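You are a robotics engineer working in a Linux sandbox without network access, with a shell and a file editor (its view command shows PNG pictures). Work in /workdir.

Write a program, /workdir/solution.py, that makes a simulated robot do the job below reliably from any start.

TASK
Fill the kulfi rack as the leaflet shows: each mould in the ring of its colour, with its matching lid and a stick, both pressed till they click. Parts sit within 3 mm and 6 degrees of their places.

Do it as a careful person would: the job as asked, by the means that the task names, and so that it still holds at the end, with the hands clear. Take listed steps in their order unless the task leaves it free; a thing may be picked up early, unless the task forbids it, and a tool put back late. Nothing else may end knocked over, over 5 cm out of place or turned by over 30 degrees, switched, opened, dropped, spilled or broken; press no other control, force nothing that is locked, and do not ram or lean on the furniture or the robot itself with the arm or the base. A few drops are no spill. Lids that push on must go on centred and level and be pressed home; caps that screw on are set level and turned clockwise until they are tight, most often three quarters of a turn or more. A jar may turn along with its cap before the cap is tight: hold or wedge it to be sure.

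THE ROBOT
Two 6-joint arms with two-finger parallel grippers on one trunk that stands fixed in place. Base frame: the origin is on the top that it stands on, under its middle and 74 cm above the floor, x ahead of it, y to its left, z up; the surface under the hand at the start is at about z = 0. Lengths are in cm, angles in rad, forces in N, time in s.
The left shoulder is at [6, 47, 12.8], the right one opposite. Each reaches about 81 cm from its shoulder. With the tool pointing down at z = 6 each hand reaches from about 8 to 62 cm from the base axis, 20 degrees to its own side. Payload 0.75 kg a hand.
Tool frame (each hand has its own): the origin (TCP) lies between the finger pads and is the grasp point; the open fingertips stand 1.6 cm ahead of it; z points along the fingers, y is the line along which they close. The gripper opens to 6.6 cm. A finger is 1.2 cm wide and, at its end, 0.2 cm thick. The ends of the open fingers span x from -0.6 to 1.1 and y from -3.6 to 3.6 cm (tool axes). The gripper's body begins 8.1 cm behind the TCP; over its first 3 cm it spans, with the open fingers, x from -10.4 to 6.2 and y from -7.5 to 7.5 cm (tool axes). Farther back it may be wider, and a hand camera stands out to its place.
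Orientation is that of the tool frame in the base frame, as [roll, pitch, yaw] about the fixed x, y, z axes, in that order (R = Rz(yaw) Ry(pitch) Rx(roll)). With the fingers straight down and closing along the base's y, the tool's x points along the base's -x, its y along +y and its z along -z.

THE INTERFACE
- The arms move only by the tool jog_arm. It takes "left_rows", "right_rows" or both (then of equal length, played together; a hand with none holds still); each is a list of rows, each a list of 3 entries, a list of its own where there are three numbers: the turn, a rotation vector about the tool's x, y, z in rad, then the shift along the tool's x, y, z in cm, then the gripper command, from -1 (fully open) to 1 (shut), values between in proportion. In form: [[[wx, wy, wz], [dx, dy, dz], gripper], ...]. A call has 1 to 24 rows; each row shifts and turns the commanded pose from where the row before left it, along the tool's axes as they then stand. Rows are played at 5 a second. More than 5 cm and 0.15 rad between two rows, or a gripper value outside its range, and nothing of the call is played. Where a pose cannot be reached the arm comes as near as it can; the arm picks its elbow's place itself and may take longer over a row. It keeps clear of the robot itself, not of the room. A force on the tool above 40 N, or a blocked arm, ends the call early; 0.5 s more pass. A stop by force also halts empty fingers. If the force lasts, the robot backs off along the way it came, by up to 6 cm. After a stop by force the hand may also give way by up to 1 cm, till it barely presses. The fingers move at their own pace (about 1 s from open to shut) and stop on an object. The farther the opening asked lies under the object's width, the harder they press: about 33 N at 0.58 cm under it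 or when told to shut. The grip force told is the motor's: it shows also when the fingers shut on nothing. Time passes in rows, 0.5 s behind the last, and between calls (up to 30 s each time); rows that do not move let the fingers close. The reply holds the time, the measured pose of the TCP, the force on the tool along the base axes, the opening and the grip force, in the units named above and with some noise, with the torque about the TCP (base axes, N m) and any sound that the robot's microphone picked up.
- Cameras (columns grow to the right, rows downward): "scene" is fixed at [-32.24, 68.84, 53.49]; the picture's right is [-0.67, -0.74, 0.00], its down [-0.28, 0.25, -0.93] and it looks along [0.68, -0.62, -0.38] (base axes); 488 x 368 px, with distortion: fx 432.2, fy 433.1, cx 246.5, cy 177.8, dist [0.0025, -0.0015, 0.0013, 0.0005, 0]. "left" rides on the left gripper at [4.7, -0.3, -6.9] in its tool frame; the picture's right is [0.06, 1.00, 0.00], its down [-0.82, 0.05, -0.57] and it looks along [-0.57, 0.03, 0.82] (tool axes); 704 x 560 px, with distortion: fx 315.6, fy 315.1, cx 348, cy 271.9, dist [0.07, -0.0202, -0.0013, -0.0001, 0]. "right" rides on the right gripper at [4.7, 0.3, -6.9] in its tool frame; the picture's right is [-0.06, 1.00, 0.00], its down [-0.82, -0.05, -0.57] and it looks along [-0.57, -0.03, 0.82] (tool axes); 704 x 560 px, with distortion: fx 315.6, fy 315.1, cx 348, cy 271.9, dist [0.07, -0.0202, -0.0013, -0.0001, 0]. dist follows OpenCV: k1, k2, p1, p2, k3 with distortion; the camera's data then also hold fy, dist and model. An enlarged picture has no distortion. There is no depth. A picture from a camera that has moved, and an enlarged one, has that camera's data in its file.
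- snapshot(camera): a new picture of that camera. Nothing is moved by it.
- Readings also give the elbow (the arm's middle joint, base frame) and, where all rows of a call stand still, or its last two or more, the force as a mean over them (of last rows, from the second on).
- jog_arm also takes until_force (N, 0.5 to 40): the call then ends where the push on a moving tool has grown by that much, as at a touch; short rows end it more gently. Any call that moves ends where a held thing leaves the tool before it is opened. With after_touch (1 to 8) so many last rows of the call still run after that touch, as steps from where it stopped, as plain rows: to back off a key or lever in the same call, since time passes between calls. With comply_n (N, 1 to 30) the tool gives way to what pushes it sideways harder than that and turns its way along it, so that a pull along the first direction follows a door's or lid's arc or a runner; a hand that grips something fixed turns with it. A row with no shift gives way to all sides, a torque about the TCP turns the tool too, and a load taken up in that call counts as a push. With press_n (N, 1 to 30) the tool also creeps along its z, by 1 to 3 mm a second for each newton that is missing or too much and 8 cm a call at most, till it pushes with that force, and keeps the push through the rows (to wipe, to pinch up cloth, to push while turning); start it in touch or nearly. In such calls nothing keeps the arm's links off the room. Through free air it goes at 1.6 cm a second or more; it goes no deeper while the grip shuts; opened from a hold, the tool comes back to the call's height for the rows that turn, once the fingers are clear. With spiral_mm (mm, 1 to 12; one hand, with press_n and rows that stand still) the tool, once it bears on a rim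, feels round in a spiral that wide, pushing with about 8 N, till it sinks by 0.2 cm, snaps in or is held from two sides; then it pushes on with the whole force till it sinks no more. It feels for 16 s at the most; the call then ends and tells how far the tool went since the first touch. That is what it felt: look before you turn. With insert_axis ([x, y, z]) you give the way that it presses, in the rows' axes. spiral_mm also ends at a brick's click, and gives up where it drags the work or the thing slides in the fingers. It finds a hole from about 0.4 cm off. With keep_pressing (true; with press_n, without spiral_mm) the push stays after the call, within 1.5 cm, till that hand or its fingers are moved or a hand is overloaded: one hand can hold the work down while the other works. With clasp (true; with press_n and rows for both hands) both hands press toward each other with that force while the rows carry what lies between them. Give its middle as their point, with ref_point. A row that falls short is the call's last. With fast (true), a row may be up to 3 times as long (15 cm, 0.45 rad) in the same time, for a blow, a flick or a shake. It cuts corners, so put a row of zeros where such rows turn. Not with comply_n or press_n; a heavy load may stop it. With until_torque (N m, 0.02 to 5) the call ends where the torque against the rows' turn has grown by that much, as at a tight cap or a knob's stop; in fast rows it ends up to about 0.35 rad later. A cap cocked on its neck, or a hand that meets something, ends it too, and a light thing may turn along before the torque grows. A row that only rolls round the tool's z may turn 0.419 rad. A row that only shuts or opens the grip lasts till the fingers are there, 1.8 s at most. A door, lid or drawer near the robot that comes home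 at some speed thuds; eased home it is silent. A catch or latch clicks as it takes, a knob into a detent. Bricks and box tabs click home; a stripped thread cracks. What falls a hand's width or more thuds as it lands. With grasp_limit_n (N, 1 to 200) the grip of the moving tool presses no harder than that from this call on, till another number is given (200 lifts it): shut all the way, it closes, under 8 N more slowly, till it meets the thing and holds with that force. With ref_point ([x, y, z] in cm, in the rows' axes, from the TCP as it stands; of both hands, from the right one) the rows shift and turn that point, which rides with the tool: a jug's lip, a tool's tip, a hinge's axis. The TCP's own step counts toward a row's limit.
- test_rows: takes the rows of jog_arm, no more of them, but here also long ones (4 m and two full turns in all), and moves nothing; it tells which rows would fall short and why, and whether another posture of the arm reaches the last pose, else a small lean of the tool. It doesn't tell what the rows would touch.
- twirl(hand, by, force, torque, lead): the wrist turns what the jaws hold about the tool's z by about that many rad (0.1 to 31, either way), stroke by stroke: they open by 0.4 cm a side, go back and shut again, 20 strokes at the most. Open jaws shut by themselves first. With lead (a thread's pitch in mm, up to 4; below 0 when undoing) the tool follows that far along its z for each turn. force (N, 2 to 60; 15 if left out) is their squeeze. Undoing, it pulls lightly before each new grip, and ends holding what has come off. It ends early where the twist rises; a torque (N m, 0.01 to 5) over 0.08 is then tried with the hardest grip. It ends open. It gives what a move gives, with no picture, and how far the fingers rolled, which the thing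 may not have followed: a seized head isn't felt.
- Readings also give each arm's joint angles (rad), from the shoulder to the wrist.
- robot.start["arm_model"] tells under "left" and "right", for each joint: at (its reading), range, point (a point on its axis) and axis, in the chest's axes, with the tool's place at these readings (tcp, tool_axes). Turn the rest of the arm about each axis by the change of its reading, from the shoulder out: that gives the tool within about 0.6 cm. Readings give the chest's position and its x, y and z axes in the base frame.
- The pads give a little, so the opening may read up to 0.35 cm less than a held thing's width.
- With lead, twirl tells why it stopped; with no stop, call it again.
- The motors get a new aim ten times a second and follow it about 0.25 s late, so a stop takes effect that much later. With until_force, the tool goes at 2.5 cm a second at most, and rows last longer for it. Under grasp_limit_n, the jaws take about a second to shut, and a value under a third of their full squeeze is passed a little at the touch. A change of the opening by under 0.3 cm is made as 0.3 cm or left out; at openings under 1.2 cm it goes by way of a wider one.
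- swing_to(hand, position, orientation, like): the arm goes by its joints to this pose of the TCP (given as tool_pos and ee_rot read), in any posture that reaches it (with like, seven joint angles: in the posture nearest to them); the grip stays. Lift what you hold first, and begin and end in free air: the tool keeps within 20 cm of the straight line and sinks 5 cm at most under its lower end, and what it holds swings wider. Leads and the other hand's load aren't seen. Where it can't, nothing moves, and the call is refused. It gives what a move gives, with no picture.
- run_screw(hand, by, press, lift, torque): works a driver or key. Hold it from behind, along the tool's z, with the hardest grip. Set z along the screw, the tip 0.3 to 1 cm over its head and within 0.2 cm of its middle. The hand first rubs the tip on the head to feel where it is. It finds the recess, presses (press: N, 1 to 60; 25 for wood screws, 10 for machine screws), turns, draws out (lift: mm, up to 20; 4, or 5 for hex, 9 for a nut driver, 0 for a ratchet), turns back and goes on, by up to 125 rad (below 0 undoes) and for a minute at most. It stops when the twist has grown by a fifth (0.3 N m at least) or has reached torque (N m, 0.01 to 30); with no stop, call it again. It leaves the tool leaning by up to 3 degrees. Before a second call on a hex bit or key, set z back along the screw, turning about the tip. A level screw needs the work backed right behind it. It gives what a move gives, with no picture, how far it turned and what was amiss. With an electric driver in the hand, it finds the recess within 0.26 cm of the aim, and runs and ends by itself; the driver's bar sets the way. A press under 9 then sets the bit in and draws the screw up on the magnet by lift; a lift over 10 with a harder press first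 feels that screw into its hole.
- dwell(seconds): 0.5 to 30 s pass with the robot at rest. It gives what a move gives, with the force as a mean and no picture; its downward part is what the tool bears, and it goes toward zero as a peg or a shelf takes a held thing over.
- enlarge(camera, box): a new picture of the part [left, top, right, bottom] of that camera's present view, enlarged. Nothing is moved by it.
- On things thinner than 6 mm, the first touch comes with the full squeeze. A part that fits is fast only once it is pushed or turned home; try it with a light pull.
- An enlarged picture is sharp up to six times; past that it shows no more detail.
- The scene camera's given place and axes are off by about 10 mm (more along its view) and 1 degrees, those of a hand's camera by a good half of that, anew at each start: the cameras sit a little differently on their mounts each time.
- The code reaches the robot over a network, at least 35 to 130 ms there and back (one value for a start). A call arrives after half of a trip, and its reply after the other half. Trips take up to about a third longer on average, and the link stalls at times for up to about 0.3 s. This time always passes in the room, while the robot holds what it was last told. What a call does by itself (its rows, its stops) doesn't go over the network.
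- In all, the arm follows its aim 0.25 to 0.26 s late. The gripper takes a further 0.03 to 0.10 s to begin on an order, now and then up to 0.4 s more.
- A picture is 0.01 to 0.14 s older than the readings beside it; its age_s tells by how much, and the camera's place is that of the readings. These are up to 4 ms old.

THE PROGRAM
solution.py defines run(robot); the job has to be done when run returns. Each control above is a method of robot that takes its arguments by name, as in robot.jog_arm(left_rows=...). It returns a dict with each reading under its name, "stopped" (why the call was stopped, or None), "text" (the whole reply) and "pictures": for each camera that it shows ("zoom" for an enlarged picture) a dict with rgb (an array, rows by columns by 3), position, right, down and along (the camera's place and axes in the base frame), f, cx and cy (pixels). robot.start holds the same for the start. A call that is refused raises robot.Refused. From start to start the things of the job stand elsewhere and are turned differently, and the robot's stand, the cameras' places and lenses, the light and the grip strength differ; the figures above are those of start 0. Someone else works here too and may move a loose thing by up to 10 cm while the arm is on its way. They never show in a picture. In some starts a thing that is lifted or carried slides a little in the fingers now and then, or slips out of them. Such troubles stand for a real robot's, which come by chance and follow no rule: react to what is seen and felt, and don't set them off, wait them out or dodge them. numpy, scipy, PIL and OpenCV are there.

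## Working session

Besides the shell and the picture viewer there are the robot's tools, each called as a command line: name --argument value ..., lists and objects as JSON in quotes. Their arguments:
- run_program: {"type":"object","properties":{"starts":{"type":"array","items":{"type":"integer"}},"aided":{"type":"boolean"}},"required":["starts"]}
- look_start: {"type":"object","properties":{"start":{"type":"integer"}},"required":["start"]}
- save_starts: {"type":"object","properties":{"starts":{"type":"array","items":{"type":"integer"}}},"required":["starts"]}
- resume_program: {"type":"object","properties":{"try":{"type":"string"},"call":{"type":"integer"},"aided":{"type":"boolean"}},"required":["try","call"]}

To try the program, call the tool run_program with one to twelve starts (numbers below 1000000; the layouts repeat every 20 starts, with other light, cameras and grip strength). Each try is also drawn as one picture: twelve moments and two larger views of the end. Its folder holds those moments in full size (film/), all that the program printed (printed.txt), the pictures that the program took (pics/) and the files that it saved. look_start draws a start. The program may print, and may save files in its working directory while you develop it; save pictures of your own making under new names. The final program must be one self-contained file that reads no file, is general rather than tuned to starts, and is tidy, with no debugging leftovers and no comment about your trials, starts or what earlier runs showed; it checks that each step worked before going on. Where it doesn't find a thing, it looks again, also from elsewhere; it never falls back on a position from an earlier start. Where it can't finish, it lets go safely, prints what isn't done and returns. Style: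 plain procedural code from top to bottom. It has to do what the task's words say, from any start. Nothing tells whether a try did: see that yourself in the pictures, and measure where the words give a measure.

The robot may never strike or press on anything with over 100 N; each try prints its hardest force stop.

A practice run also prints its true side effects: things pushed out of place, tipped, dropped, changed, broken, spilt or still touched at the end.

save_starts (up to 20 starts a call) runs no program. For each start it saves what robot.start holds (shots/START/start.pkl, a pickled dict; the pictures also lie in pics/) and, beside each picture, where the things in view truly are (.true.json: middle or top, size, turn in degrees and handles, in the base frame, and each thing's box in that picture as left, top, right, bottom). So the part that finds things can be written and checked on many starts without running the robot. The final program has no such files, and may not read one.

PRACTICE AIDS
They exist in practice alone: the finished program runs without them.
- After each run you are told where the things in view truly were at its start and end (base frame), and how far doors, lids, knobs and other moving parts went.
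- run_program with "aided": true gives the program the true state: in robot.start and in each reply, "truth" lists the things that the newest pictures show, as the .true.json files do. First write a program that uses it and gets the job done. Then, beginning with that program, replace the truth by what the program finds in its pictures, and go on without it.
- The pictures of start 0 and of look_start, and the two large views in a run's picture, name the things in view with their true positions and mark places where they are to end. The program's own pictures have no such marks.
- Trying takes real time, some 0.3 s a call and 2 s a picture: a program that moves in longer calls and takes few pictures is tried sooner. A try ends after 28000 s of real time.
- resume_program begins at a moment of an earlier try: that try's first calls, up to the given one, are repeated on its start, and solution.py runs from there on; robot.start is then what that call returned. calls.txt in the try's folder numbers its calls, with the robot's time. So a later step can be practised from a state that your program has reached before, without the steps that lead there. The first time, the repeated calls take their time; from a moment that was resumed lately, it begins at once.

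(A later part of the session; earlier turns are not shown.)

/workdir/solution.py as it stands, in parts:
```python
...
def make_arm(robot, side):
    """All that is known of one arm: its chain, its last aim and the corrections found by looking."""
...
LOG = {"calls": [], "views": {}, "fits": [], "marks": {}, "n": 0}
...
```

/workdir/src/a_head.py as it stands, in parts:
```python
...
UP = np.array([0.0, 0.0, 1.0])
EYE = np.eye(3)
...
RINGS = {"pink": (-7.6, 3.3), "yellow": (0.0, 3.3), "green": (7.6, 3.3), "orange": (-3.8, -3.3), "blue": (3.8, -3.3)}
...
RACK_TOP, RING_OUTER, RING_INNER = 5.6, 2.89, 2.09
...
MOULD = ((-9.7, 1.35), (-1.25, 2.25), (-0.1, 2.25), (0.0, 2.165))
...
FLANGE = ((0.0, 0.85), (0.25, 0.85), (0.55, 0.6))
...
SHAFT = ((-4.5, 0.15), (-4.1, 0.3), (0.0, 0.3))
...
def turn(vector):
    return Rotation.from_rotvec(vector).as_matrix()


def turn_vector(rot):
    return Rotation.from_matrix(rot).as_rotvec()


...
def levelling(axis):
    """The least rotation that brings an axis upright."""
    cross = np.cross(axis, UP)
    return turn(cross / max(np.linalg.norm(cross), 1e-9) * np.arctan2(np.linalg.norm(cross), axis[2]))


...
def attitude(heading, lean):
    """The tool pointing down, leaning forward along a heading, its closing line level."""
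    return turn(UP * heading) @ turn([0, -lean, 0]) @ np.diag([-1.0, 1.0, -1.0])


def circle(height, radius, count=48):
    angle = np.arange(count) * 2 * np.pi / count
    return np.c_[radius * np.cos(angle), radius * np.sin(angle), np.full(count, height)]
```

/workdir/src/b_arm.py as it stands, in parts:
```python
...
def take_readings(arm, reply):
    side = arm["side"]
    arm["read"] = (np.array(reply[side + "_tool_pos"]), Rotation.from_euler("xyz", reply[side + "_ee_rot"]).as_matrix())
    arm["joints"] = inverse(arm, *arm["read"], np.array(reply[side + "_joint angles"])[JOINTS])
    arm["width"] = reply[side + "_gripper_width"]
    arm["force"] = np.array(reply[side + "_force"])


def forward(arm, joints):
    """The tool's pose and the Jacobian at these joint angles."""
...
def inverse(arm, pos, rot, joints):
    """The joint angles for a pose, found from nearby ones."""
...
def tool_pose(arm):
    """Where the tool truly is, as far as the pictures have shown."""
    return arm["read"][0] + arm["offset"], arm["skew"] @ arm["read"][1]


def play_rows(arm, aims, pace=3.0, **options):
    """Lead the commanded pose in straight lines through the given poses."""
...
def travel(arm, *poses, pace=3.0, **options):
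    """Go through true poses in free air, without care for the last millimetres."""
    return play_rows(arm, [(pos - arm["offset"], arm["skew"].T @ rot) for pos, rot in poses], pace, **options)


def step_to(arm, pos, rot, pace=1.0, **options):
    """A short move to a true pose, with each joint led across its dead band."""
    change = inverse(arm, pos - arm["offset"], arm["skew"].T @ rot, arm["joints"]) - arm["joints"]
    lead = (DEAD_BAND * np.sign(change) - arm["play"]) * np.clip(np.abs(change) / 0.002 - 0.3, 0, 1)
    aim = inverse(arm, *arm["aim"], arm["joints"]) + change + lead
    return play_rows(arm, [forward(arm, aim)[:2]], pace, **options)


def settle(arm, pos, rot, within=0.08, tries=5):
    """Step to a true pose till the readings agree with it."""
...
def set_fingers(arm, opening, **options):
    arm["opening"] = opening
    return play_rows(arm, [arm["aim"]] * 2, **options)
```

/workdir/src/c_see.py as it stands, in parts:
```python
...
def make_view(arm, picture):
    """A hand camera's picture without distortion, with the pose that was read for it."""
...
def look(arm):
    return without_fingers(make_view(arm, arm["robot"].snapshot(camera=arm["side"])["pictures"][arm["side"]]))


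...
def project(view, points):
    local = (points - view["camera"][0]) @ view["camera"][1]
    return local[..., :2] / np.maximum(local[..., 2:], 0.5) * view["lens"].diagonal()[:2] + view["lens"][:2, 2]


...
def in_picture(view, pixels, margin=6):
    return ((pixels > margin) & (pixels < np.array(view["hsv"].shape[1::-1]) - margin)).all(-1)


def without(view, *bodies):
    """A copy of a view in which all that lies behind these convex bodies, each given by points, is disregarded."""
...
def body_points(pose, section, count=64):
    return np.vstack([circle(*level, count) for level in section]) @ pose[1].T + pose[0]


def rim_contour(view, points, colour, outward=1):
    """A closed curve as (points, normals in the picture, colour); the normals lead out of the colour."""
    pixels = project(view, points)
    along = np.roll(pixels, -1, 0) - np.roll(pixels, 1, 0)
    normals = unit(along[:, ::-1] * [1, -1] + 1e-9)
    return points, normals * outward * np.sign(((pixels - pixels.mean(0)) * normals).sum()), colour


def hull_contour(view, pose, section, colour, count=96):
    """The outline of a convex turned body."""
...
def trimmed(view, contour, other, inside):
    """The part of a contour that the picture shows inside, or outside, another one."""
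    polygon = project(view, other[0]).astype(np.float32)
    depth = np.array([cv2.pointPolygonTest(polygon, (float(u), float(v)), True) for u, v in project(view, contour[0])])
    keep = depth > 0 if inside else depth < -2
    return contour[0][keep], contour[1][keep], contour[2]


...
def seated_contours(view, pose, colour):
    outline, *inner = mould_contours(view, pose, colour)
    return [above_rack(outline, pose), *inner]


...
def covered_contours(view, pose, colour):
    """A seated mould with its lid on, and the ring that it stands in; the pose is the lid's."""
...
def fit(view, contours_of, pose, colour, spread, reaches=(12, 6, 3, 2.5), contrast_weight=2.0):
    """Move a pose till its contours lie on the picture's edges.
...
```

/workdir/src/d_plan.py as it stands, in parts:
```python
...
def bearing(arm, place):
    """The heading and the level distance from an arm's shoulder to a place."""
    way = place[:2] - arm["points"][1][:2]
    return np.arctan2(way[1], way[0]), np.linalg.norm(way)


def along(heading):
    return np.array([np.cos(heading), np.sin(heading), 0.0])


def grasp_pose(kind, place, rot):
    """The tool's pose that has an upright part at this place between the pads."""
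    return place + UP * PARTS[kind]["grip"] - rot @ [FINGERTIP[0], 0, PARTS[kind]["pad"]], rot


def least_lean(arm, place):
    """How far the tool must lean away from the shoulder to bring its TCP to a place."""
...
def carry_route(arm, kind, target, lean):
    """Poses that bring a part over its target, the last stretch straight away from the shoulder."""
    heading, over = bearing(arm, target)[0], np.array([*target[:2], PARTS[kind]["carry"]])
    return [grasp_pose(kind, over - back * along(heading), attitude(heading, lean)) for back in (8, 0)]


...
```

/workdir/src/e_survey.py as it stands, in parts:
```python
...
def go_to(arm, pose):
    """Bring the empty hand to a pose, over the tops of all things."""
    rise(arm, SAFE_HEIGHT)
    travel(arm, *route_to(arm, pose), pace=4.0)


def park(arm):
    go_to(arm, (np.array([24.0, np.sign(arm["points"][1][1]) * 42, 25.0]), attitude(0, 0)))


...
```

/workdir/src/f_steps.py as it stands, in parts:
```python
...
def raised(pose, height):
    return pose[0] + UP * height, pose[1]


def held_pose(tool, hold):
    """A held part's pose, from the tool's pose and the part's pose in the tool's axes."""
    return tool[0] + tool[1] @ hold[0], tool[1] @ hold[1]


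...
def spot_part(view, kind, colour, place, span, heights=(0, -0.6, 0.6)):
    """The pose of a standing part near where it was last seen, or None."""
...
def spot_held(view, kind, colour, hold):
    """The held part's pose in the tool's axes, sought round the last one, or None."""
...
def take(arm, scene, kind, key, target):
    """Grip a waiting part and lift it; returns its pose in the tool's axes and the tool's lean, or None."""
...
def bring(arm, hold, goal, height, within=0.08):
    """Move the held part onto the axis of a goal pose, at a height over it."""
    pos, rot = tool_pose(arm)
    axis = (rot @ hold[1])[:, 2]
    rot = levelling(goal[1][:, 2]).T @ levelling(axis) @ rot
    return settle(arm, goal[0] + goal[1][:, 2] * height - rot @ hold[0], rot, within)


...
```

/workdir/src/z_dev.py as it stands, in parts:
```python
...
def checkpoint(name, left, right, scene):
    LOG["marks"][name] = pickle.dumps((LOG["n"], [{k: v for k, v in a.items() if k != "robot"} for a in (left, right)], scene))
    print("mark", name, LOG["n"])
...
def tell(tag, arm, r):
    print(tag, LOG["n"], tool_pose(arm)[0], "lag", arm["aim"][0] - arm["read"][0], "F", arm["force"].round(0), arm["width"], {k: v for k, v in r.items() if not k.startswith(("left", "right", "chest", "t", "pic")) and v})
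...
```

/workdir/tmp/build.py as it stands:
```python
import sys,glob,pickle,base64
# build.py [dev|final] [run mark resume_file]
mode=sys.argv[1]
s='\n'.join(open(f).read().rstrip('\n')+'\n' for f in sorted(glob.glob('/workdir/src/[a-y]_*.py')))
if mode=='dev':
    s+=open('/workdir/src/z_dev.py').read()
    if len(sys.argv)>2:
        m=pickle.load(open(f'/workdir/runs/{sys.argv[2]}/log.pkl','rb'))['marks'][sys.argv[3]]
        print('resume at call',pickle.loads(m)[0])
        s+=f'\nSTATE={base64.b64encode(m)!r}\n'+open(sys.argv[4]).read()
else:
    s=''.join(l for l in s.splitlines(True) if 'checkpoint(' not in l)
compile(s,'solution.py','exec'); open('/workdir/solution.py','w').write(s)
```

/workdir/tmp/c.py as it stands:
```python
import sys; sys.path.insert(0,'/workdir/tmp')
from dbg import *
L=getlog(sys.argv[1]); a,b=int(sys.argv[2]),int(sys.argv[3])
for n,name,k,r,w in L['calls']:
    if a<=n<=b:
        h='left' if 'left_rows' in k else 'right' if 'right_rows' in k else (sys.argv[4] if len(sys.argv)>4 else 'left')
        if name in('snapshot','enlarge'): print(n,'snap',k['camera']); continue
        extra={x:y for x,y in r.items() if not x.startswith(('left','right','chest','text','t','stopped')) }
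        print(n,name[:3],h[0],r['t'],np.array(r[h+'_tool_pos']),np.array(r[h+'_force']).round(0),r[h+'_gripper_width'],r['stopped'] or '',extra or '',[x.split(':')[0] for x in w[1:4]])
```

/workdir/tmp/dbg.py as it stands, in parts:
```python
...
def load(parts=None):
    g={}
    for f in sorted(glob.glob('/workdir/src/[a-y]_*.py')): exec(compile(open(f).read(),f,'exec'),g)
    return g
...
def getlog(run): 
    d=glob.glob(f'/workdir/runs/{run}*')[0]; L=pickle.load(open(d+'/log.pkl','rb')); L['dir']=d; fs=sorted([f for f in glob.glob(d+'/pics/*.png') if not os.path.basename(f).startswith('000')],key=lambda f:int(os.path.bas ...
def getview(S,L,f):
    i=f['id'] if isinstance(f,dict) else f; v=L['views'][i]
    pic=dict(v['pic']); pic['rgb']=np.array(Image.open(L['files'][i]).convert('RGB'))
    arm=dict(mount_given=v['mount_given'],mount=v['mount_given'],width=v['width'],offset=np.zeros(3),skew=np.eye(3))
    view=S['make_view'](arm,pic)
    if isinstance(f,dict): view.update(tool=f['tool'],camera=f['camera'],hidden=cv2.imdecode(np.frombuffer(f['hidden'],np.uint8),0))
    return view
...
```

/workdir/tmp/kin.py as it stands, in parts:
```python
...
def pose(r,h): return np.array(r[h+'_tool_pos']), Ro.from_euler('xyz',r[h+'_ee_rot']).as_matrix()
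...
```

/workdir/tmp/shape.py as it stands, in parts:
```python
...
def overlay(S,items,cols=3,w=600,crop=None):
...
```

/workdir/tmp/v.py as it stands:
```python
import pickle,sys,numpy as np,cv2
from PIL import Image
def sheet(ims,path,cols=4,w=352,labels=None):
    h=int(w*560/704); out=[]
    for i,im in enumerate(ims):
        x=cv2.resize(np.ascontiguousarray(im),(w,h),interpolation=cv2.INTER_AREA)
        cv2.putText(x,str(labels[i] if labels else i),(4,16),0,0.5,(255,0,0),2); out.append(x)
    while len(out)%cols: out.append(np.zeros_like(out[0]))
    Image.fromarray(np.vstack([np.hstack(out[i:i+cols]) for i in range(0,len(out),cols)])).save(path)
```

View /workdir/tmp/a.png

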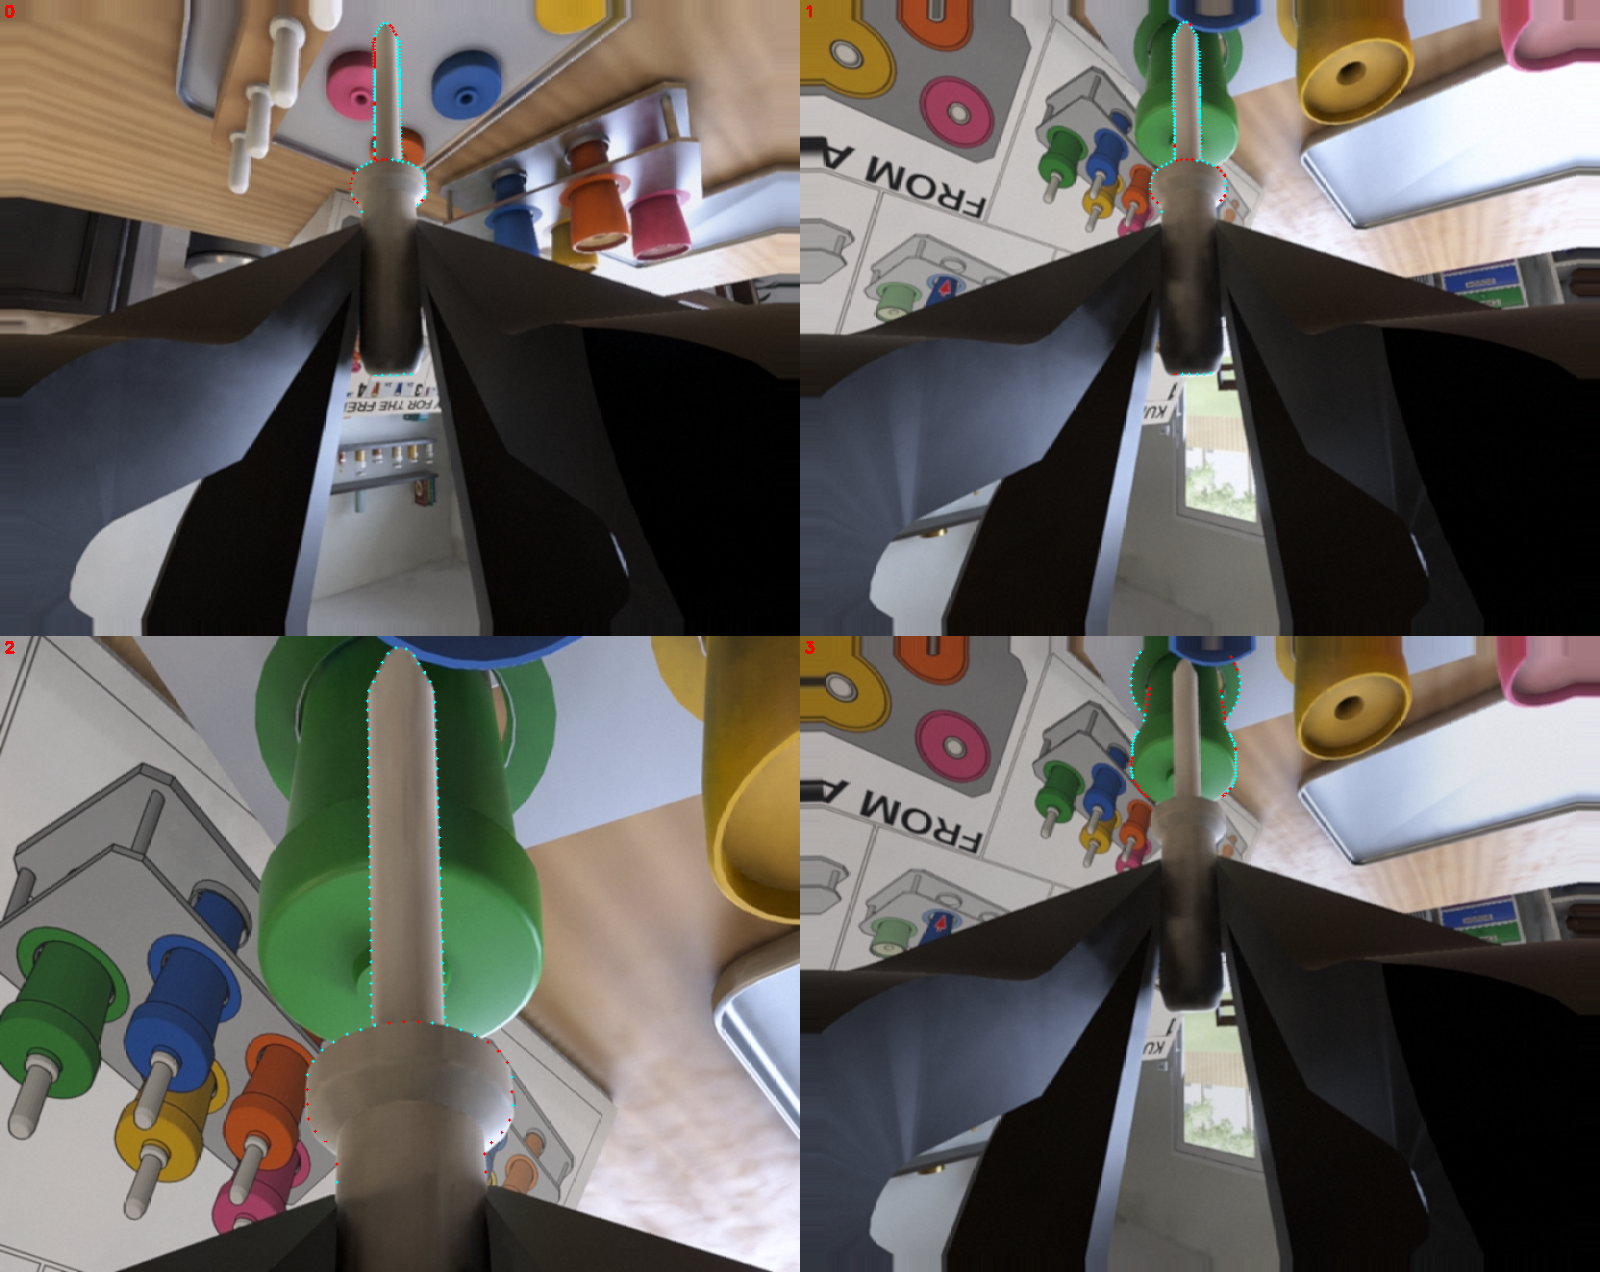

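```bash
cd /workdir && sed -i 's/^SHAFT = .*/SHAFT = ((-4.5, 0.145), (-4.07, 0.308), (0.0, 0.308))/' src/a_head.py && cat > tmp/r8.py <<'EOF'
STIFFNESS = np.array([60, 240, 250, 12, 70, 10]) * 100.0
def press(arm):
    anchor, rot = arm["read"]
    lag = inverse(arm, *arm["aim"], arm["joints"]) - arm["joints"]
    aside = np.zeros(3)
    for push in range(4, 37, 4):
        joints = inverse(arm, np.array([*anchor[:2], arm["read"][0][2]]), rot, arm["joints"])
        aside += 0.8 * (anchor - arm["read"][0]) * [1, 1, 0]
        pos, facing = forward(arm, joints + lag - forward(arm, joints)[2][2] * push / STIFFNESS)[:2]
        r = play_rows(arm, [(pos + aside, facing)]); tell(f"push {push}", arm, r)
        tr(arm)
        if r["stopped"] or r.get("heard"): break
    play_rows(arm, [forward(arm, joints + lag)[:2]])
def tr(arm):
    r = arm["robot"].snapshot(camera=arm["side"]); make_view(arm, r["pictures"][arm["side"]])
    t = r.get("truth"); t = t["things"] if isinstance(t, dict) else t
    print("  T", [(x["centre"], x["tilt"]) for x in t if np.hypot(x["centre"][0] - 46.6, x["centre"][1] - 7.8) < 4 and x["centre"][2] > 8])
def resume(left, right, scene):
    colour = "green"; target = scene["mould"][colour]
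    for k in scene["stick"]: scene["stick"][k][2] = 5.0
    park(left)
    key = min(scene["stick"], key=lambda k: scene["stick"][k][0])
    hold, lean = take(right, scene, "stick", key, target)
    route = carry_route(right, "stick", target, lean)
    travel(right, route[0])
    lid = (target - UP * 0.85, EYE); way = along(bearing(right, target)[0])
    for back, height in ((3, 5.8), (0, 5.3), (0, 5.1)):
        view = look(right)
        hold = spot_held(view, "whole stick", "any", hold)
        view = without(view, *[body_points(held_pose(view["tool"], hold), s) for s in (SHAFT, FLANGE)])
        if back: lid = spot_part(view, "covered", colour, lid[0], 2.0)
        else: lid, s = fit(view, covered_contours, lid, colour, [.1, .1, .1, .005, .005, 1e-4], (8, 5, 3, 2.5)); print(s)
        print("lid", lid[0], np.degrees(lid[1][:2, 2]))
        goal = (lid[0] + lid[1][:, 2] * 1.6, lid[1])
        bring(right, hold, (goal[0] - way * back, goal[1]), height)
    tr(right)
    for height in (4.7, 4.3, 3.9, 3.0, 2.0, 1.0, 0.4):
        pos, rot = tool_pose(right)
        rot = levelling(goal[1][:, 2]).T @ levelling((rot @ hold[1])[:, 2]) @ rot
        r = step_to(right, goal[0] + goal[1][:, 2] * height - rot @ hold[0], rot)
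        print(height, held_pose(tool_pose(right), hold)[0] - goal[0], right["force"].round(0), r.get("heard"))
        if height in (3.9, 2.0, 0.4): tr(right)
    set_fingers(right, 3.0); tr(right)
    step_to(right, *raised(tool_pose(right), 4.5), pace=1.5); tr(right)
    park(right)
    checkpoint("s2", left, right, scene)
    h = bearing(left, target)[0]; rot = attitude(h, least_lean(left, target + UP * 9)); left["opening"] = 3.4
    place = target + UP * 0.75
    go_to(left, grasp_pose("stick", place + UP * 6, rot))
    for height in (3.5, 1.0, -0.4):
        seen = spot_part(look(left), "stick", "any", place, 1.5); print("seen", seen and seen[0])
        place = seen[0] if seen else place
        settle(left, *raised(grasp_pose("stick", place, rot), height))
    set_fingers(left, 0); tr(left)
    press(left)
    set_fingers(left, 3.0)
    step_to(left, *raised(tool_pose(left), 4.5), pace=1.5); tr(left)
    checkpoint("s3", left, right, scene)
EOF
python3 tmp/build.py dev 013_start1 lid3 tmp/r8.py
```

```text
resume at call 355
```

resume_program --try "013_start1" --call 355 --aided true

```text
start 1: the program ran to its end; ended at 395 s after 80 calls; force stops 0; side effects: none; picture: runs/016_start1/film.png
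truly, at the start (base frame, cm): kulfi rack middle [38.3, 6.9, 2.8], turned -17.0 degrees; pink kulfi mould middle [25.3, 30.7, 5.3], turned -91.0 degrees; yellow kulfi mould middle [38.6, 40.9, 5.3], turned -91.0 degrees; green kulfi mould middle [42.3, 30.3, 5.3], turned -91.0 degrees; orange kulfi mould middle [33.8, 30.5, 5.3], turned -91.0 degrees; blue kulfi mould middle [29.6, 41.1, 5.3], turned -91.0 degrees; pink mould lid middle [38.8, -16.2, 1.2], turned -94.0 degrees; kulfi stick middle [24.3, -22.2, 4.9], turned -94.0 degrees; yellow mould lid middle [25.9, -9.0, 1.2], turned -94.0 degrees; kulfi stick middle [29.1, -22.5, 4.9], turned -94.0 degrees; green mould lid middle [29.8, -15.6, 1.2], turned -94.0 degrees; kulfi stick middle [33.9, -22.8, 4.9], turned -94.0 degrees; orange mould lid middle [43.5, -10.0, 1.2], turned -94.0 degrees; kulfi stick middle [38.6, -23.1, 4.9], turned -94.0 degrees; blue mould lid middle [34.7, -9.5, 1.2], turned -94.0 degrees; kulfi stick middle [43.4, -23.4, 4.9], turned -94.0 degrees
truly, at the end (base frame, cm): kulfi rack middle [38.3, 6.9, 2.8], turned -17.0 degrees; pink kulfi mould middle [32.0, 12.2, 5.8], turned -102.0 degrees; yellow kulfi mould middle [39.3, 10.0, 5.8], turned -127.0 degrees; green kulfi mould middle [46.5, 7.8, 5.8], turned -105.0 degrees; orange kulfi mould middle [33.7, 4.9, 5.8], turned -116.0 degrees; blue kulfi mould middle [41.1, 2.7, 5.8], turned -127.0 degrees; pink mould lid middle [38.8, -16.2, 1.2], turned -93.0 degrees; kulfi stick middle [46.5, 7.8, 11.2], turned -76.0 degrees; yellow mould lid middle [25.9, -9.0, 1.2], turned -93.0 degrees; kulfi stick middle [29.1, -22.5, 4.9], turned -93.0 degrees; green mould lid middle [46.5, 7.8, 10.5], turned 46.0 degrees; kulfi stick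 middle [33.9, -22.8, 4.9], turned -93.0 degrees; orange mould lid middle [43.5, -10.0, 1.2], turned -93.0 degrees; kulfi stick middle [38.7, -23.1, 4.9], turned -93.0 degrees; blue mould lid middle [34.7, -9.5, 1.2], turned -93.0 degrees; kulfi stick middle [43.5, -23.4, 4.9], turned -93.0 degrees
lid [46.89  7.5   9.5 ] [ 2.97 -0.19]
0.5396825396825397
lid [46.84  7.49  9.48] [ 2.96 -0.19]
0.4047619047619048
lid [46.84  7.42  9.42] [ 2.96 -0.18]
  T [([46.8, 7.8, 16.4], 5), ([46.6, 7.8, 10.5], 0)]
4.7 [0.17 0.03 4.94] [12. 17.  4.] None
4.3 [ 0.18 -0.07  4.15] [ 8. 11.  4.] None
3.9 [0.2  0.01 3.02] [-3. -2. -3.] None
  T [([46.8, 7.8, 14.2], 5), ([46.5, 7.7, 10.5], 0)]
3.0 [ 0.1  -0.16  2.99] [12. 16.  3.] None
2.0 [ 0.11 -0.11  2.2 ] [ 8. 10.  2.] None
  T [([46.7, 7.7, 13.3], 5), ([46.5, 7.7, 10.6], 1)]
1.0 [ 0.1  -0.02  0.65] [ 9. 12.  3.] None
0.4 [-0.05 -0.13  0.38] [14. 16.  2.] None
  T [([46.6, 7.7, 11.4], 3), ([46.5, 7.7, 10.5], 1)]
  T [([46.5, 7.8, 11.4], 0), ([46.4, 7.8, 10.5], 0)]
  T [([46.5, 7.8, 11.4], 0), ([46.4, 7.8, 10.5], 0)]
mark s2 407
seen [46.42  7.56 11.32]
seen [46.37  7.65 11.37]
seen [46.51  7.57 10.99]
  T [([46.5, 7.9, 11.4], 0), ([46.4, 7.8, 10.5], 0)]
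push 4 422 [46.65  7.49 13.38] lag [0.1  0.23 0.14] F [ 9. -9.  6.] 1.54 {}
  T [([46.5, 7.8, 11.4], 0), ([46.5, 7.8, 10.5], 0)]
push 8 424 [46.65  7.5  13.4 ] lag [-0.04  0.33 -0.66] F [ 6. -6.  8.] 1.54 {}
  T [([46.5, 7.9, 11.3], 0), ([46.4, 7.8, 10.5], 0)]
push 12 426 [46.62  7.51 13.39] lag [-0.16  0.43 -1.36] F [ 4. -4.  9.] 1.54 {}
  T [([46.4, 7.9, 11.3], 0), ([46.4, 7.8, 10.5], 0)]
push 16 428 [46.6   7.52 13.38] lag [-0.27  0.54 -2.08] F [ 0. -2. 12.] 1.54 {}
  T [([46.4, 7.9, 11.3], 0), ([46.4, 7.8, 10.5], 0)]
push 20 430 [46.58  7.54 13.27] lag [-0.37  0.63 -2.7 ] F [-3.  2. 14.] 1.54 {'heard': 'snap'}
  T [([46.4, 7.9, 11.2], 1), ([46.4, 7.9, 10.5], 1)]
  T [([46.5, 7.8, 11.2], 0), ([46.5, 7.8, 10.5], 0)]
mark s3 435
cpu 2 calls 435
```

```bash
cd /workdir && cat > tmp/t14.py <<'EOF'
from shape import *
S=load(); globals().update(S); L=getlog('016'); L0=getlog('013')
n,(left,right),scene=pickle.loads(L0['marks']['lid3'])
def gv(i):
    v=getview(S,L,i); arm=left if L['views'][i]['side']=='left' else right
    return S['without_fingers'](S['locate_view'](arm,v))
def whole(view,pose,_):
    out=[];hulls=[]
    for c in sorted(RINGS,key=lambda c:np.linalg.norm(pose[0]+pose[1]@[*RINGS[c],0]-view['camera'][0])):
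        rim=(pose[0]+pose[1]@[*RINGS[c],S['SEAT']-RACK_TOP],pose[1])
        if not in_picture(view,project(view,rim[0]),-60): continue
        lid=(rim[0]-rim[1][:,2]*S['LID_DEPTH'],rim[1])
        m=hull_contour(view,rim,MOULD,c)
        if c=='green': cs=covered_contours(view,lid,c)
        else: cs=seated_contours(view,rim,c)+[trimmed(view,rim_contour(view,circle(RACK_TOP-S['SEAT'],RING_OUTER)@rim[1].T+rim[0],c),m,False)]
        for h in hulls: cs=[trimmed(view,k,h,False) for k in cs]
        hulls.append(m); out+=cs
    return out
S['whole']=whole
items=[]
for i in L['views']:
    fs=[f for f in L['fits'] if f['id']==i]
    if fs and i>376:
        b=max(fs,key=lambda f:f['support']); print(i,L['views'][i]['side'],b['what'],b['support'],np.degrees(b['pose'][1][:2,2]))
        v=gv(i); ws=[f for f in fs if f['what'].startswith('whole')]
        if ws: v=without(v,*[body_points(ws[0]['pose'],s) for s in (SHAFT,FLANGE)])
        t=time.time(); p,s=fit(v,whole,scene['rack'],None,[.7,.7,.7,.05,.05,.05],(20,12,6,3,2.5)); print('   rack',p[0],np.degrees(turn_vector(p[1])),np.degrees(p[1][:2,2]),s,time.time()-t)
        items.append([v,'whole',p,None])
overlay(S,items,cols=3,w=620)
EOF
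python3 tmp/t14.py
```

```text
380 right whole_stick_contours 0.6572379367720466 [ 2.96 -0.19]
   rack [38.53  6.63  5.44] [ -1.35   0.22 -18.66] [0.44 1.29] 0.4761904761904762 0.040918827056884766
386 right whole_stick_contours 0.4152542372881356 [ 0.52 -0.81]
   rack [38.44  6.45  5.54] [ -0.05   0.41 -17.7 ] [ 0.41 -0.02] 0.4390243902439024 0.022199630737304688
409 left stick_contours 0.9848484848484849 [0.58 0.77]
   rack [38.09  6.47  5.58] [  0.27   0.61 -15.9 ] [ 0.57 -0.35] 0.7259528130671506 0.04198193550109863
411 left stick_contours 0.8260869565217391 [1.44 0.06]
   rack [38.04  6.55  5.63] [  0.36   0.94 -15.8 ] [ 0.88 -0.48] 0.7050691244239631 0.05271625518798828
414 left stick_contours 0.7808219178082192 [ 4.56 -2.14]
   rack [38.06  6.57  5.68] [ -0.38   0.46 -16.24] [0.51 0.31] 0.6327900287631831 0.04127645492553711
```

View /workdir/tmp/a.png

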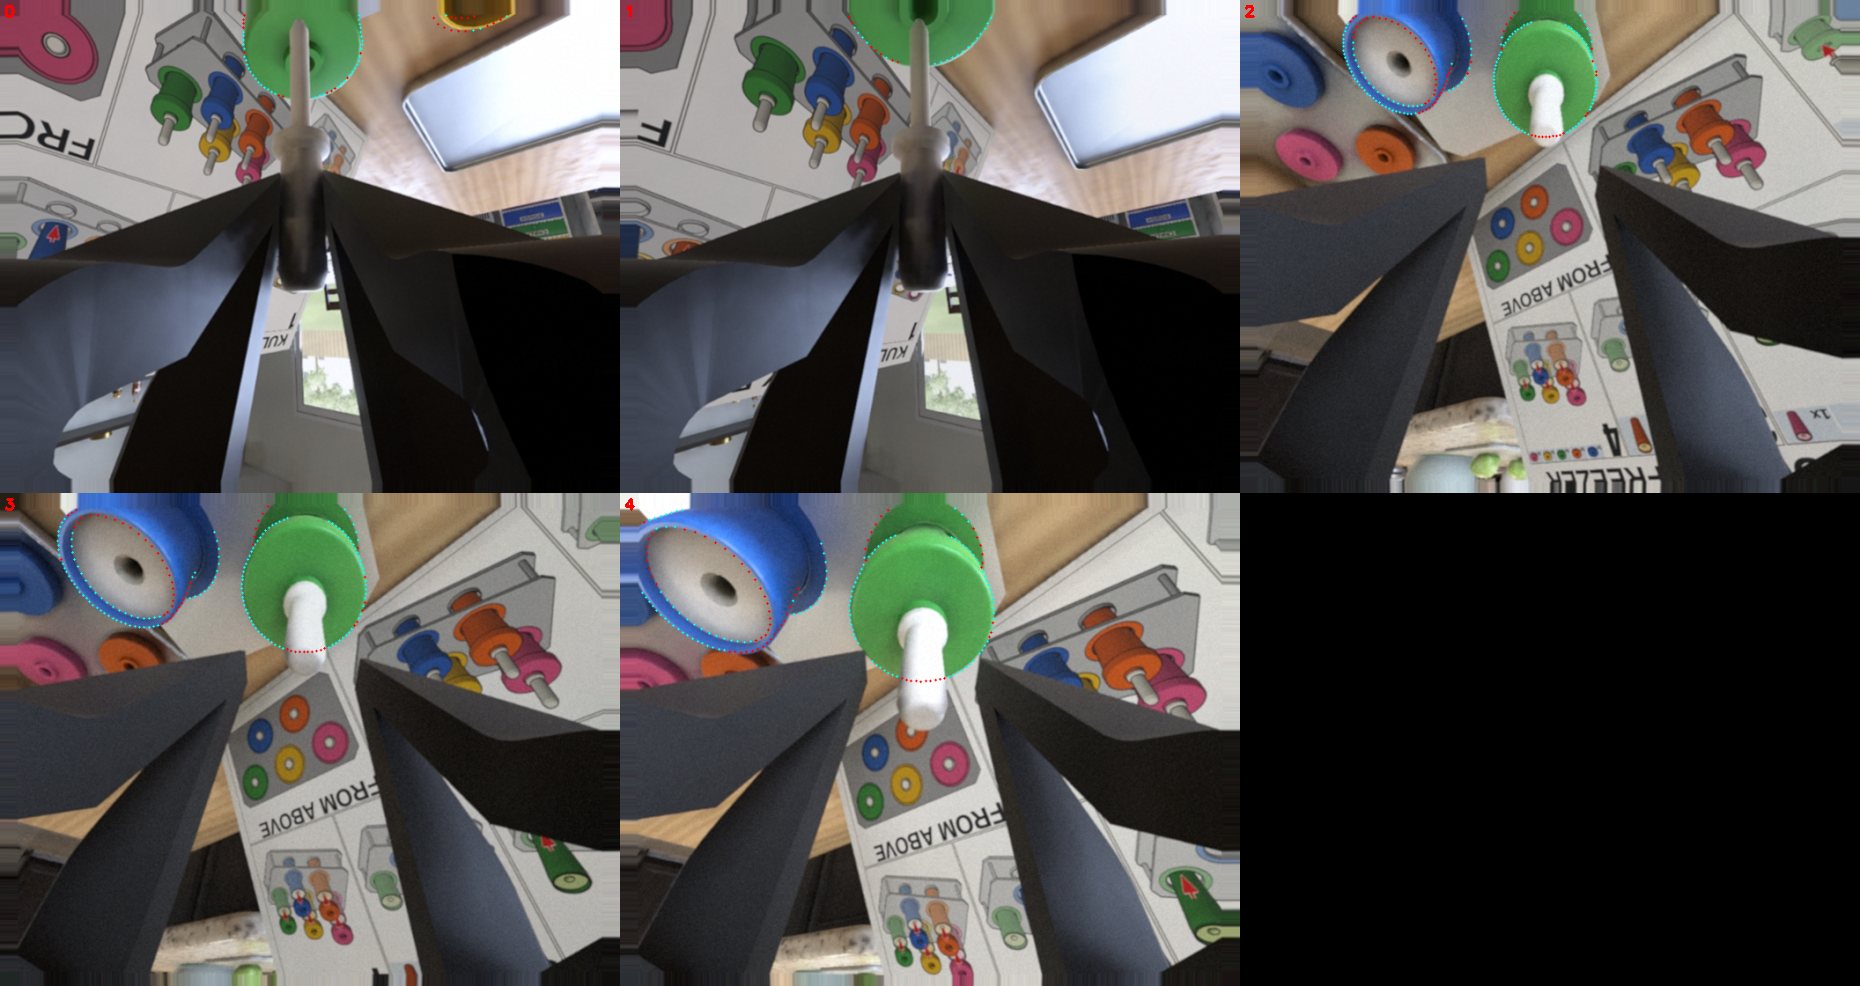

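```bash
cd /workdir && python3 tmp/c.py 016 372 407; python3 - <<'EOF'
import sys; sys.path.insert(0,'tmp')
from dbg import *
S=load(); L=getlog('016')
for f in L['fits']:
    if f['what'].startswith('whole'):
        h=S['hold_of'](f['tool'],f['pose']); print(f['id'],h[0],np.degrees(np.arcsin(h[1][:2,2])),h[0]-4.5*h[1][:,2],round(f['support'],2),np.degrees(f['pose'][1][:2,2]))
print({k:os.path.basename(v) for k,v in L['files'].items()})
EOF
```

```text
372 snap right
373 jog r 348.3 [40.99  0.89 21.58] [-6. -7. -1.] 1.08   ['travel', 'resume', 'run']
374 snap right
375 jog r 350.4 [45.44  4.68 19.56] [ -8. -10.  -3.] 1.08   ['step_to', 'settle', 'bring']
376 jog r 351.1 [45.57  4.54 19.46] [-3. -5. -4.] 1.08   ['step_to', 'settle', 'bring']
377 jog r 352.0 [45.39  4.86 19.6 ] [ 4.  4. -0.] 1.08   ['step_to', 'settle', 'bring']
378 jog r 352.8 [45.41  4.87 19.53] [ 9. 12.  2.] 1.08   ['step_to', 'settle', 'bring']
379 jog r 353.5 [45.36  4.78 19.87] [ 9. 13.  2.] 1.08   ['step_to', 'settle', 'bring']
380 snap right
381 jog r 355.0 [47.04  6.97 20.35] [ -9. -12.  -5.] 1.08   ['step_to', 'settle', 'bring']
382 jog r 355.8 [47.02  7.29 19.47] [-7. -8. -2.] 1.08   ['step_to', 'settle', 'bring']
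383 jog r 356.5 [47.11  7.31 19.42] [ 8. 10.  3.] 1.08   ['step_to', 'settle', 'bring']
384 jog r 357.3 [47.22  7.14 18.55] [12. 15.  4.] 1.08   ['step_to', 'settle', 'bring']
385 jog r 358.2 [47.13  7.05 18.99] [ 1.  2. -4.] 1.08   ['step_to', 'settle', 'bring']
386 snap right
387 jog r 359.6 [47.16  6.93 20.02] [2. 4. 3.] 1.08   ['step_to', 'settle', 'bring']
388 jog r 360.3 [47.23  6.93 19.06] [-10. -11.  -4.] 1.08   ['step_to', 'settle', 'bring']
389 jog r 361.5 [47.12  7.05 18.9 ] [11. 12.  2.] 1.09   ['step_to', 'settle', 'bring']
390 jog r 362.2 [47.18  7.14 18.8 ] [ 9. 11.  1.] 1.09   ['step_to', 'settle', 'bring']
391 jog r 363.0 [47.04  7.11 19.36] [ 0. -1. -3.] 1.09   ['step_to', 'settle', 'bring']
392 snap right
393 jog r 363.8 [47.02  7.07 18.99] [12. 17.  4.] 1.09   ['step_to', 'resume', 'run']
394 jog r 364.8 [47.04  6.99 18.21] [ 8. 11.  4.] 1.09   ['step_to', 'resume', 'run']
395 jog r 365.6 [47.07  7.08 17.08] [-3. -2. -3.] 1.09   ['step_to', 'resume', 'run']
396 snap right
397 jog r 366.5 [46.96  6.9  17.05] [12. 16.  3.] 1.09   ['step_to', 'resume', 'run']
398 jog r 367.4 [46.97  6.94 16.26] [ 8. 10.  2.] 1.09   ['step_to', 'resume', 'run']
399 snap right
400 jog r 368.4 [46.96  7.04 14.71] [ 9. 12.  3.] 1.09   ['step_to', 'resume', 'run']
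401 jog r 369.2 [46.81  6.91 14.44] [14. 16.  2.] 1.09   ['step_to', 'resume', 'run']
402 snap right
403 jog r 370.6 [46.78  6.92 14.46] [ 9. 11. -1.] 2.99   ['set_fingers', 'resume', 'run']
404 snap right
405 jog r 371.8 [46.58  6.8  20.57] [ -9. -12.  -6.] 2.99   ['step_to', 'resume', 'run']
406 snap right
407 jog r 375.3 [ 24.59 -41.59  25.18] [4. 1. 3.] 2.99   ['travel', 'go_to', 'park']
374 [1.5  0.02 2.29] [-42.19  -0.53] [4.52 0.06 5.62] 0.78 [0.72 0.06]
380 [ 1.48 -0.06  2.34] [-38.75  -1.62] [4.3  0.07 5.84] 0.42 [ 1.89 -3.64]
380 [1.5  0.02 2.3 ] [-42.19  -0.45] [4.52 0.05 5.63] 0.66 [ 2.96 -0.19]
386 [ 1.83 -0.08  1.04] [-42.98  -2.28] [4.9  0.1  4.33] 0.26 [ 5.2  -0.25]
386 [ 1.57 -0.11  2.21] [-40.88  -2.48] [4.51 0.09 5.61] 0.39 [ 4.12 -2.06]
386 [ 1.57 -0.11  2.24] [-41.82  -2.68] [4.58 0.1  5.58] 0.39 [ 4.84 -1.42]
386 [ 1.24 -0.06  2.57] [-50.86   0.06] [ 4.73 -0.07  5.41] 0.39 [7.89 7.42]
386 [ 1.45 -0.02  2.37] [-39.79   1.17] [ 4.33 -0.11  5.82] 0.42 [ 0.52 -0.81]
386 [2.6  0.16 1.22] [-40.65  -0.42] [5.53 0.19 4.63] 0.39 [ 2.3  -1.06]
{435: '486_left.png', 431: '482_left.png', 429: '480_left.png', 427: '478_left.png', 425: '476_left.png', 423: '474_left.png', 421: '472_left.png', 414: '464_left.png', 411: '461_left.png', 409: '459_left.png', 406: '456_right.png', 404: '454_right.png', 402: '452_right.png', 399: '449_right.png', 396: '446_right.png', 392: '441_right.png', 386: '435_right.png', 380: '429_right.png', 374: '423_right.png', 372: '421_right.png', 366: '414_right.png', 362: '410_right.png', 360: '408_right.png'}
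```

```bash
cd /workdir && cat > tmp/t15.py <<'EOF'
import sys; sys.path.insert(0,'tmp')
from dbg import *
S=load(); globals().update(S)
def series(run,prev,mark):
    L=getlog(run); L0=getlog(prev); n,(left,right),scene=pickle.loads(L0['marks'][mark]); A=dict(left=left,right=right); out=[]
    for n,name,k,r,w in L['calls']:
        if name=='jog_arm':
            h='left' if 'left_rows' in k else 'right'; arm=A[h]; pos,rot=arm['aim']
            q0=arm['joints'].copy(); c0=inverse(arm,pos,rot,q0)
            for sp,sh,g in k[h+'_rows']: pos=pos+rot@sh; rot=rot@turn(sp)
            take_readings(arm,r); arm['aim']=(pos,rot) if not r['stopped'] else arm['read']; c=inverse(arm,pos,rot,arm['joints'])
            out.append((n,h,len(k[h+'_rows']),q0,c0,arm['joints'].copy(),c,r['t'],w[1].split(':')[0]))
    return out
if __name__=='__main__':
  np.set_printoptions(precision=0,floatmode='fixed')
  f=lambda a:' '.join(f'{x*1000:6.0f}' for x in a)
  for n,h,rows,q0,c0,q,c,t,w in series('016','013','lid3'):
    if h=='right': print(n,rows,'dc',f(c-c0),'| dq',f(q-q0),'| lag',f(c-q),'| q',f(q[[1,2,4]]))
EOF
python3 tmp/t15.py
```

```text
358 8 dc    934    -38    294   -507   -857    564 | dq    934    -68    303   -512   -833    565 | lag      5     10      6     -7     -9      7 | q   -591   2280    880
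359 5 dc     99     56    339   -301   -263    435 | dq     92     65    338   -316   -280    448 | lag     12      2      8      9      7     -7 | q   -527   2617    600
361 4 dc   -124    164    -10   -159   -180    112 | dq   -120    157      2   -151   -178     98 | lag      8      8     -5      1      5      8 | q   -369   2620    422
363 2 dc    -12     56     27   -136    -46    145 | dq    -12     60      7   -132    -42    140 | lag      7      4     15     -4      1     13 | q   -310   2627    380
364 1 dc      6    -20      3     -5     10      6 | dq     -3     -8      6    -11      1      9 | lag     16     -9     12      3     11     10 | q   -317   2634    380
365 1 dc      5      6    -16      8      3     -8 | dq      8     -1     -5     24     11    -21 | lag     14     -2      0    -13      4     24 | q   -318   2629    391
367 1 dc     -0     -0     21    -25    -10     29 | dq     -2     -1     12    -31    -15     29 | lag     15     -2     10     -7      9     23 | q   -318   2641    376
368 1 dc      2      0    -16      8     10     -1 | dq     -1      0     -2      5      5      5 | lag     18     -2     -4     -4     13     16 | q   -318   2639    381
369 2 dc     -0     -0     -0      0     -0     -0 | dq     -1     -0      0     -6     -1     -4 | lag     20     -2     -4      2     14     20 | q   -318   2639    381
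370 4 dc     -0   -161   -111    411    171   -462 | dq      9   -158   -108    409    180   -447 | lag     11     -4     -7      4      5      5 | q   -476   2531    560
371 3 dc    -16    -97   -227    217    275   -293 | dq     -5   -102   -220    217    276   -292 | lag     -0      1    -14      4      4      4 | q   -578   2311    836
373 10 dc   -208    952  -1035    489    -59   -775 | dq   -203    941  -1031    493    -58   -770 | lag     -5     12    -18      1      2     -2 | q    363   1281    779
375 6 dc    -34    252   -365     62    146    -37 | dq    -38    260   -372     69    145    -47 | lag     -1      4    -11     -6      3      9 | q    623    908    924
376 1 dc      7    -20     16    -10    -10     11 | dq      0      2     -3    -14      5     12 | lag      5    -18      8     -2    -12      8 | q    625    906    929
377 1 dc      3    -10     10      8    -15     -2 | dq      4     -2      3      7    -13     -1 | lag      5    -26     15     -2    -14      7 | q    623    909    916
378 1 dc     -0     -9      7     -8     -2      0 | dq      0      1      0     -1     -1     -1 | lag      5    -36     21     -9    -14      8 | q    624    909    915
379 1 dc     -0    -10      6     -3     -0      1 | dq     -0     -8      5      0     -2     -1 | lag      5    -37     22    -11    -13     10 | q    616    915    913
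381 4 dc      3    193   -311     -9    132     15 | dq      3    158   -296    -18    126     22 | lag      4     -3      7     -2     -7      3 | q    774    619   1039
382 1 dc     -3     15      0      9     -9     -8 | dq      1     23    -17     10      6     -9 | lag     -0    -11     24     -3    -22      4 | q    796    602   1044
383 1 dc     -3    -20     18     -1     -8      6 | dq     -0      0      2     -1     -6      3 | lag     -3    -31     40     -3    -24      7 | q    797    604   1038
384 1 dc     -2     -8     15      1     -2     -2 | dq     -3     -0     24      1    -12     -1 | lag     -1    -40     31     -4    -14      6 | q    797    628   1026
385 2 dc      4     -8    -16     -1     10     -0 | dq      0     -5     -6     -1     11      1 | lag      2    -43     21     -4    -15      5 | q    792    622   1037
387 2 dc    -13     78   -128     26    105     11 | dq     -9     52   -141     22    114     11 | lag     -2    -17     35      1    -23      5 | q    844    481   1151
388 1 dc      1      6     16      3    -10     -8 | dq     -2      9      9      6     -4     -2 | lag      2    -21     41     -2    -29     -2 | q    853    490   1147
389 2 dc      6    -20      4     -8     -5     -3 | dq      3     -0      6     -4     -5     -7 | lag      4    -40     40     -6    -29      2 | q    853    496   1142
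390 1 dc     -0     -3     -5      2     -0      8 | dq      1      1      3     -3     -8      3 | lag      3    -44     31     -2    -21      8 | q    854    499   1133
391 1 dc     -3     -4    -10      6     10      1 | dq     -0      5    -29      5     26      3 | lag     -0    -53     51     -1    -37      6 | q    859    470   1159
393 1 dc     -1    -19     58      1    -40    -12 | dq     -0    -32     77      4    -55     -9 | lag     -1    -41     32     -4    -22      3 | q    827    547   1104
394 2 dc     -1     12     26      0    -16     -6 | dq     -1     -4     30      0    -18     -5 | lag     -2    -26     28     -4    -21      2 | q    824    577   1086
395 1 dc     -0      1     23      4    -18     -1 | dq     -0      3     30      4    -26     -5 | lag     -1    -28     22     -4    -13      6 | q    827    606   1061
397 1 dc      1    -32     47      0    -34     -6 | dq     -0    -25     51      2    -32     -7 | lag     -0    -35     18     -6    -15      7 | q    801    657   1029
398 2 dc      3      4     47     10    -41    -10 | dq     -0     -4     35      4    -31     -5 | lag      3    -27     31     -1    -25      1 | q    797    692    997
400 2 dc      3     -2     44      2    -40     -5 | dq      0      2     47      6    -46    -14 | lag      6    -30     28     -5    -18     10 | q    799    739    951
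401 1 dc      1    -20     24      7    -21     -3 | dq     -0    -18     45      6    -33     -5 | lag      7    -32      7     -4     -7     11 | q    781    784    918
403 2 dc     -0      0     -0     -0      0      0 | dq     -0     -1      1      3     -0     -1 | lag      7    -31      6     -7     -6     13 | q    780    785    918
405 3 dc     -0     35   -205    -15    174     27 | dq     -0      5   -205    -10    177     26 | lag      7     -1      6    -12    -10     13 | q    785    580   1096
407 14 dc   -657  -1328   1406    -86    642    272 | dq   -651  -1311   1403    -84    617    279 | lag      1    -18      8    -14     15      6 | q   -525   1984   1712
```

```bash
cd /workdir && python3 tmp/build.py dev && cat >> solution.py <<'EOF'
def _run(robot):
    rng = np.random.default_rng(1); D = LOG["data"] = []
    for side, sign in (("right", -1), ("left", 1)):
        arm = make_arm(robot, side); pos = arm["read"][0].round(0); rot = attitude(0, 0)
        r = robot.swing_to(hand=side, position=pos.tolist(), orientation=[np.pi, 0, np.pi], like=robot.start[side + "_joint angles"])
        take_readings(arm, r); arm["aim"] = (pos, rot); print(side, pos, arm["read"][0], r["t"], r["text"].splitlines()[-1][:100])
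        def rec(tag): D.append((side, tag, arm["joints"].copy(), inverse(arm, *arm["aim"], arm["joints"]), arm["force"].copy()))
        rec("sync")
        for dist, lean, z in ((30, 0.1, 22), (45, 0.1, 22), (58, 0.3, 22), (69, 0.75, 21)) if side == "right" else ((42, 0.0, 22), (57, 0.25, 22)):
            h = -sign * 0.9
            travel(arm, (np.array([6, sign * 47, z]) + along(h) * dist, attitude(h, lean))); rec("travel")
            base = inverse(arm, *arm["aim"], arm["joints"])
            for j in ([0, 1, 4], [2, 3, 5]):
                for d in (-40, -25, -10, 5, 20, 35, 20, 5, -10, -25, -40, 0):
                    q = base.copy(); q[j] += d * 1e-3
                    play_rows(arm, [forward(arm, q)[:2]]); rec(dist)
        park(arm)
EOF
```

```text
(no output)
```

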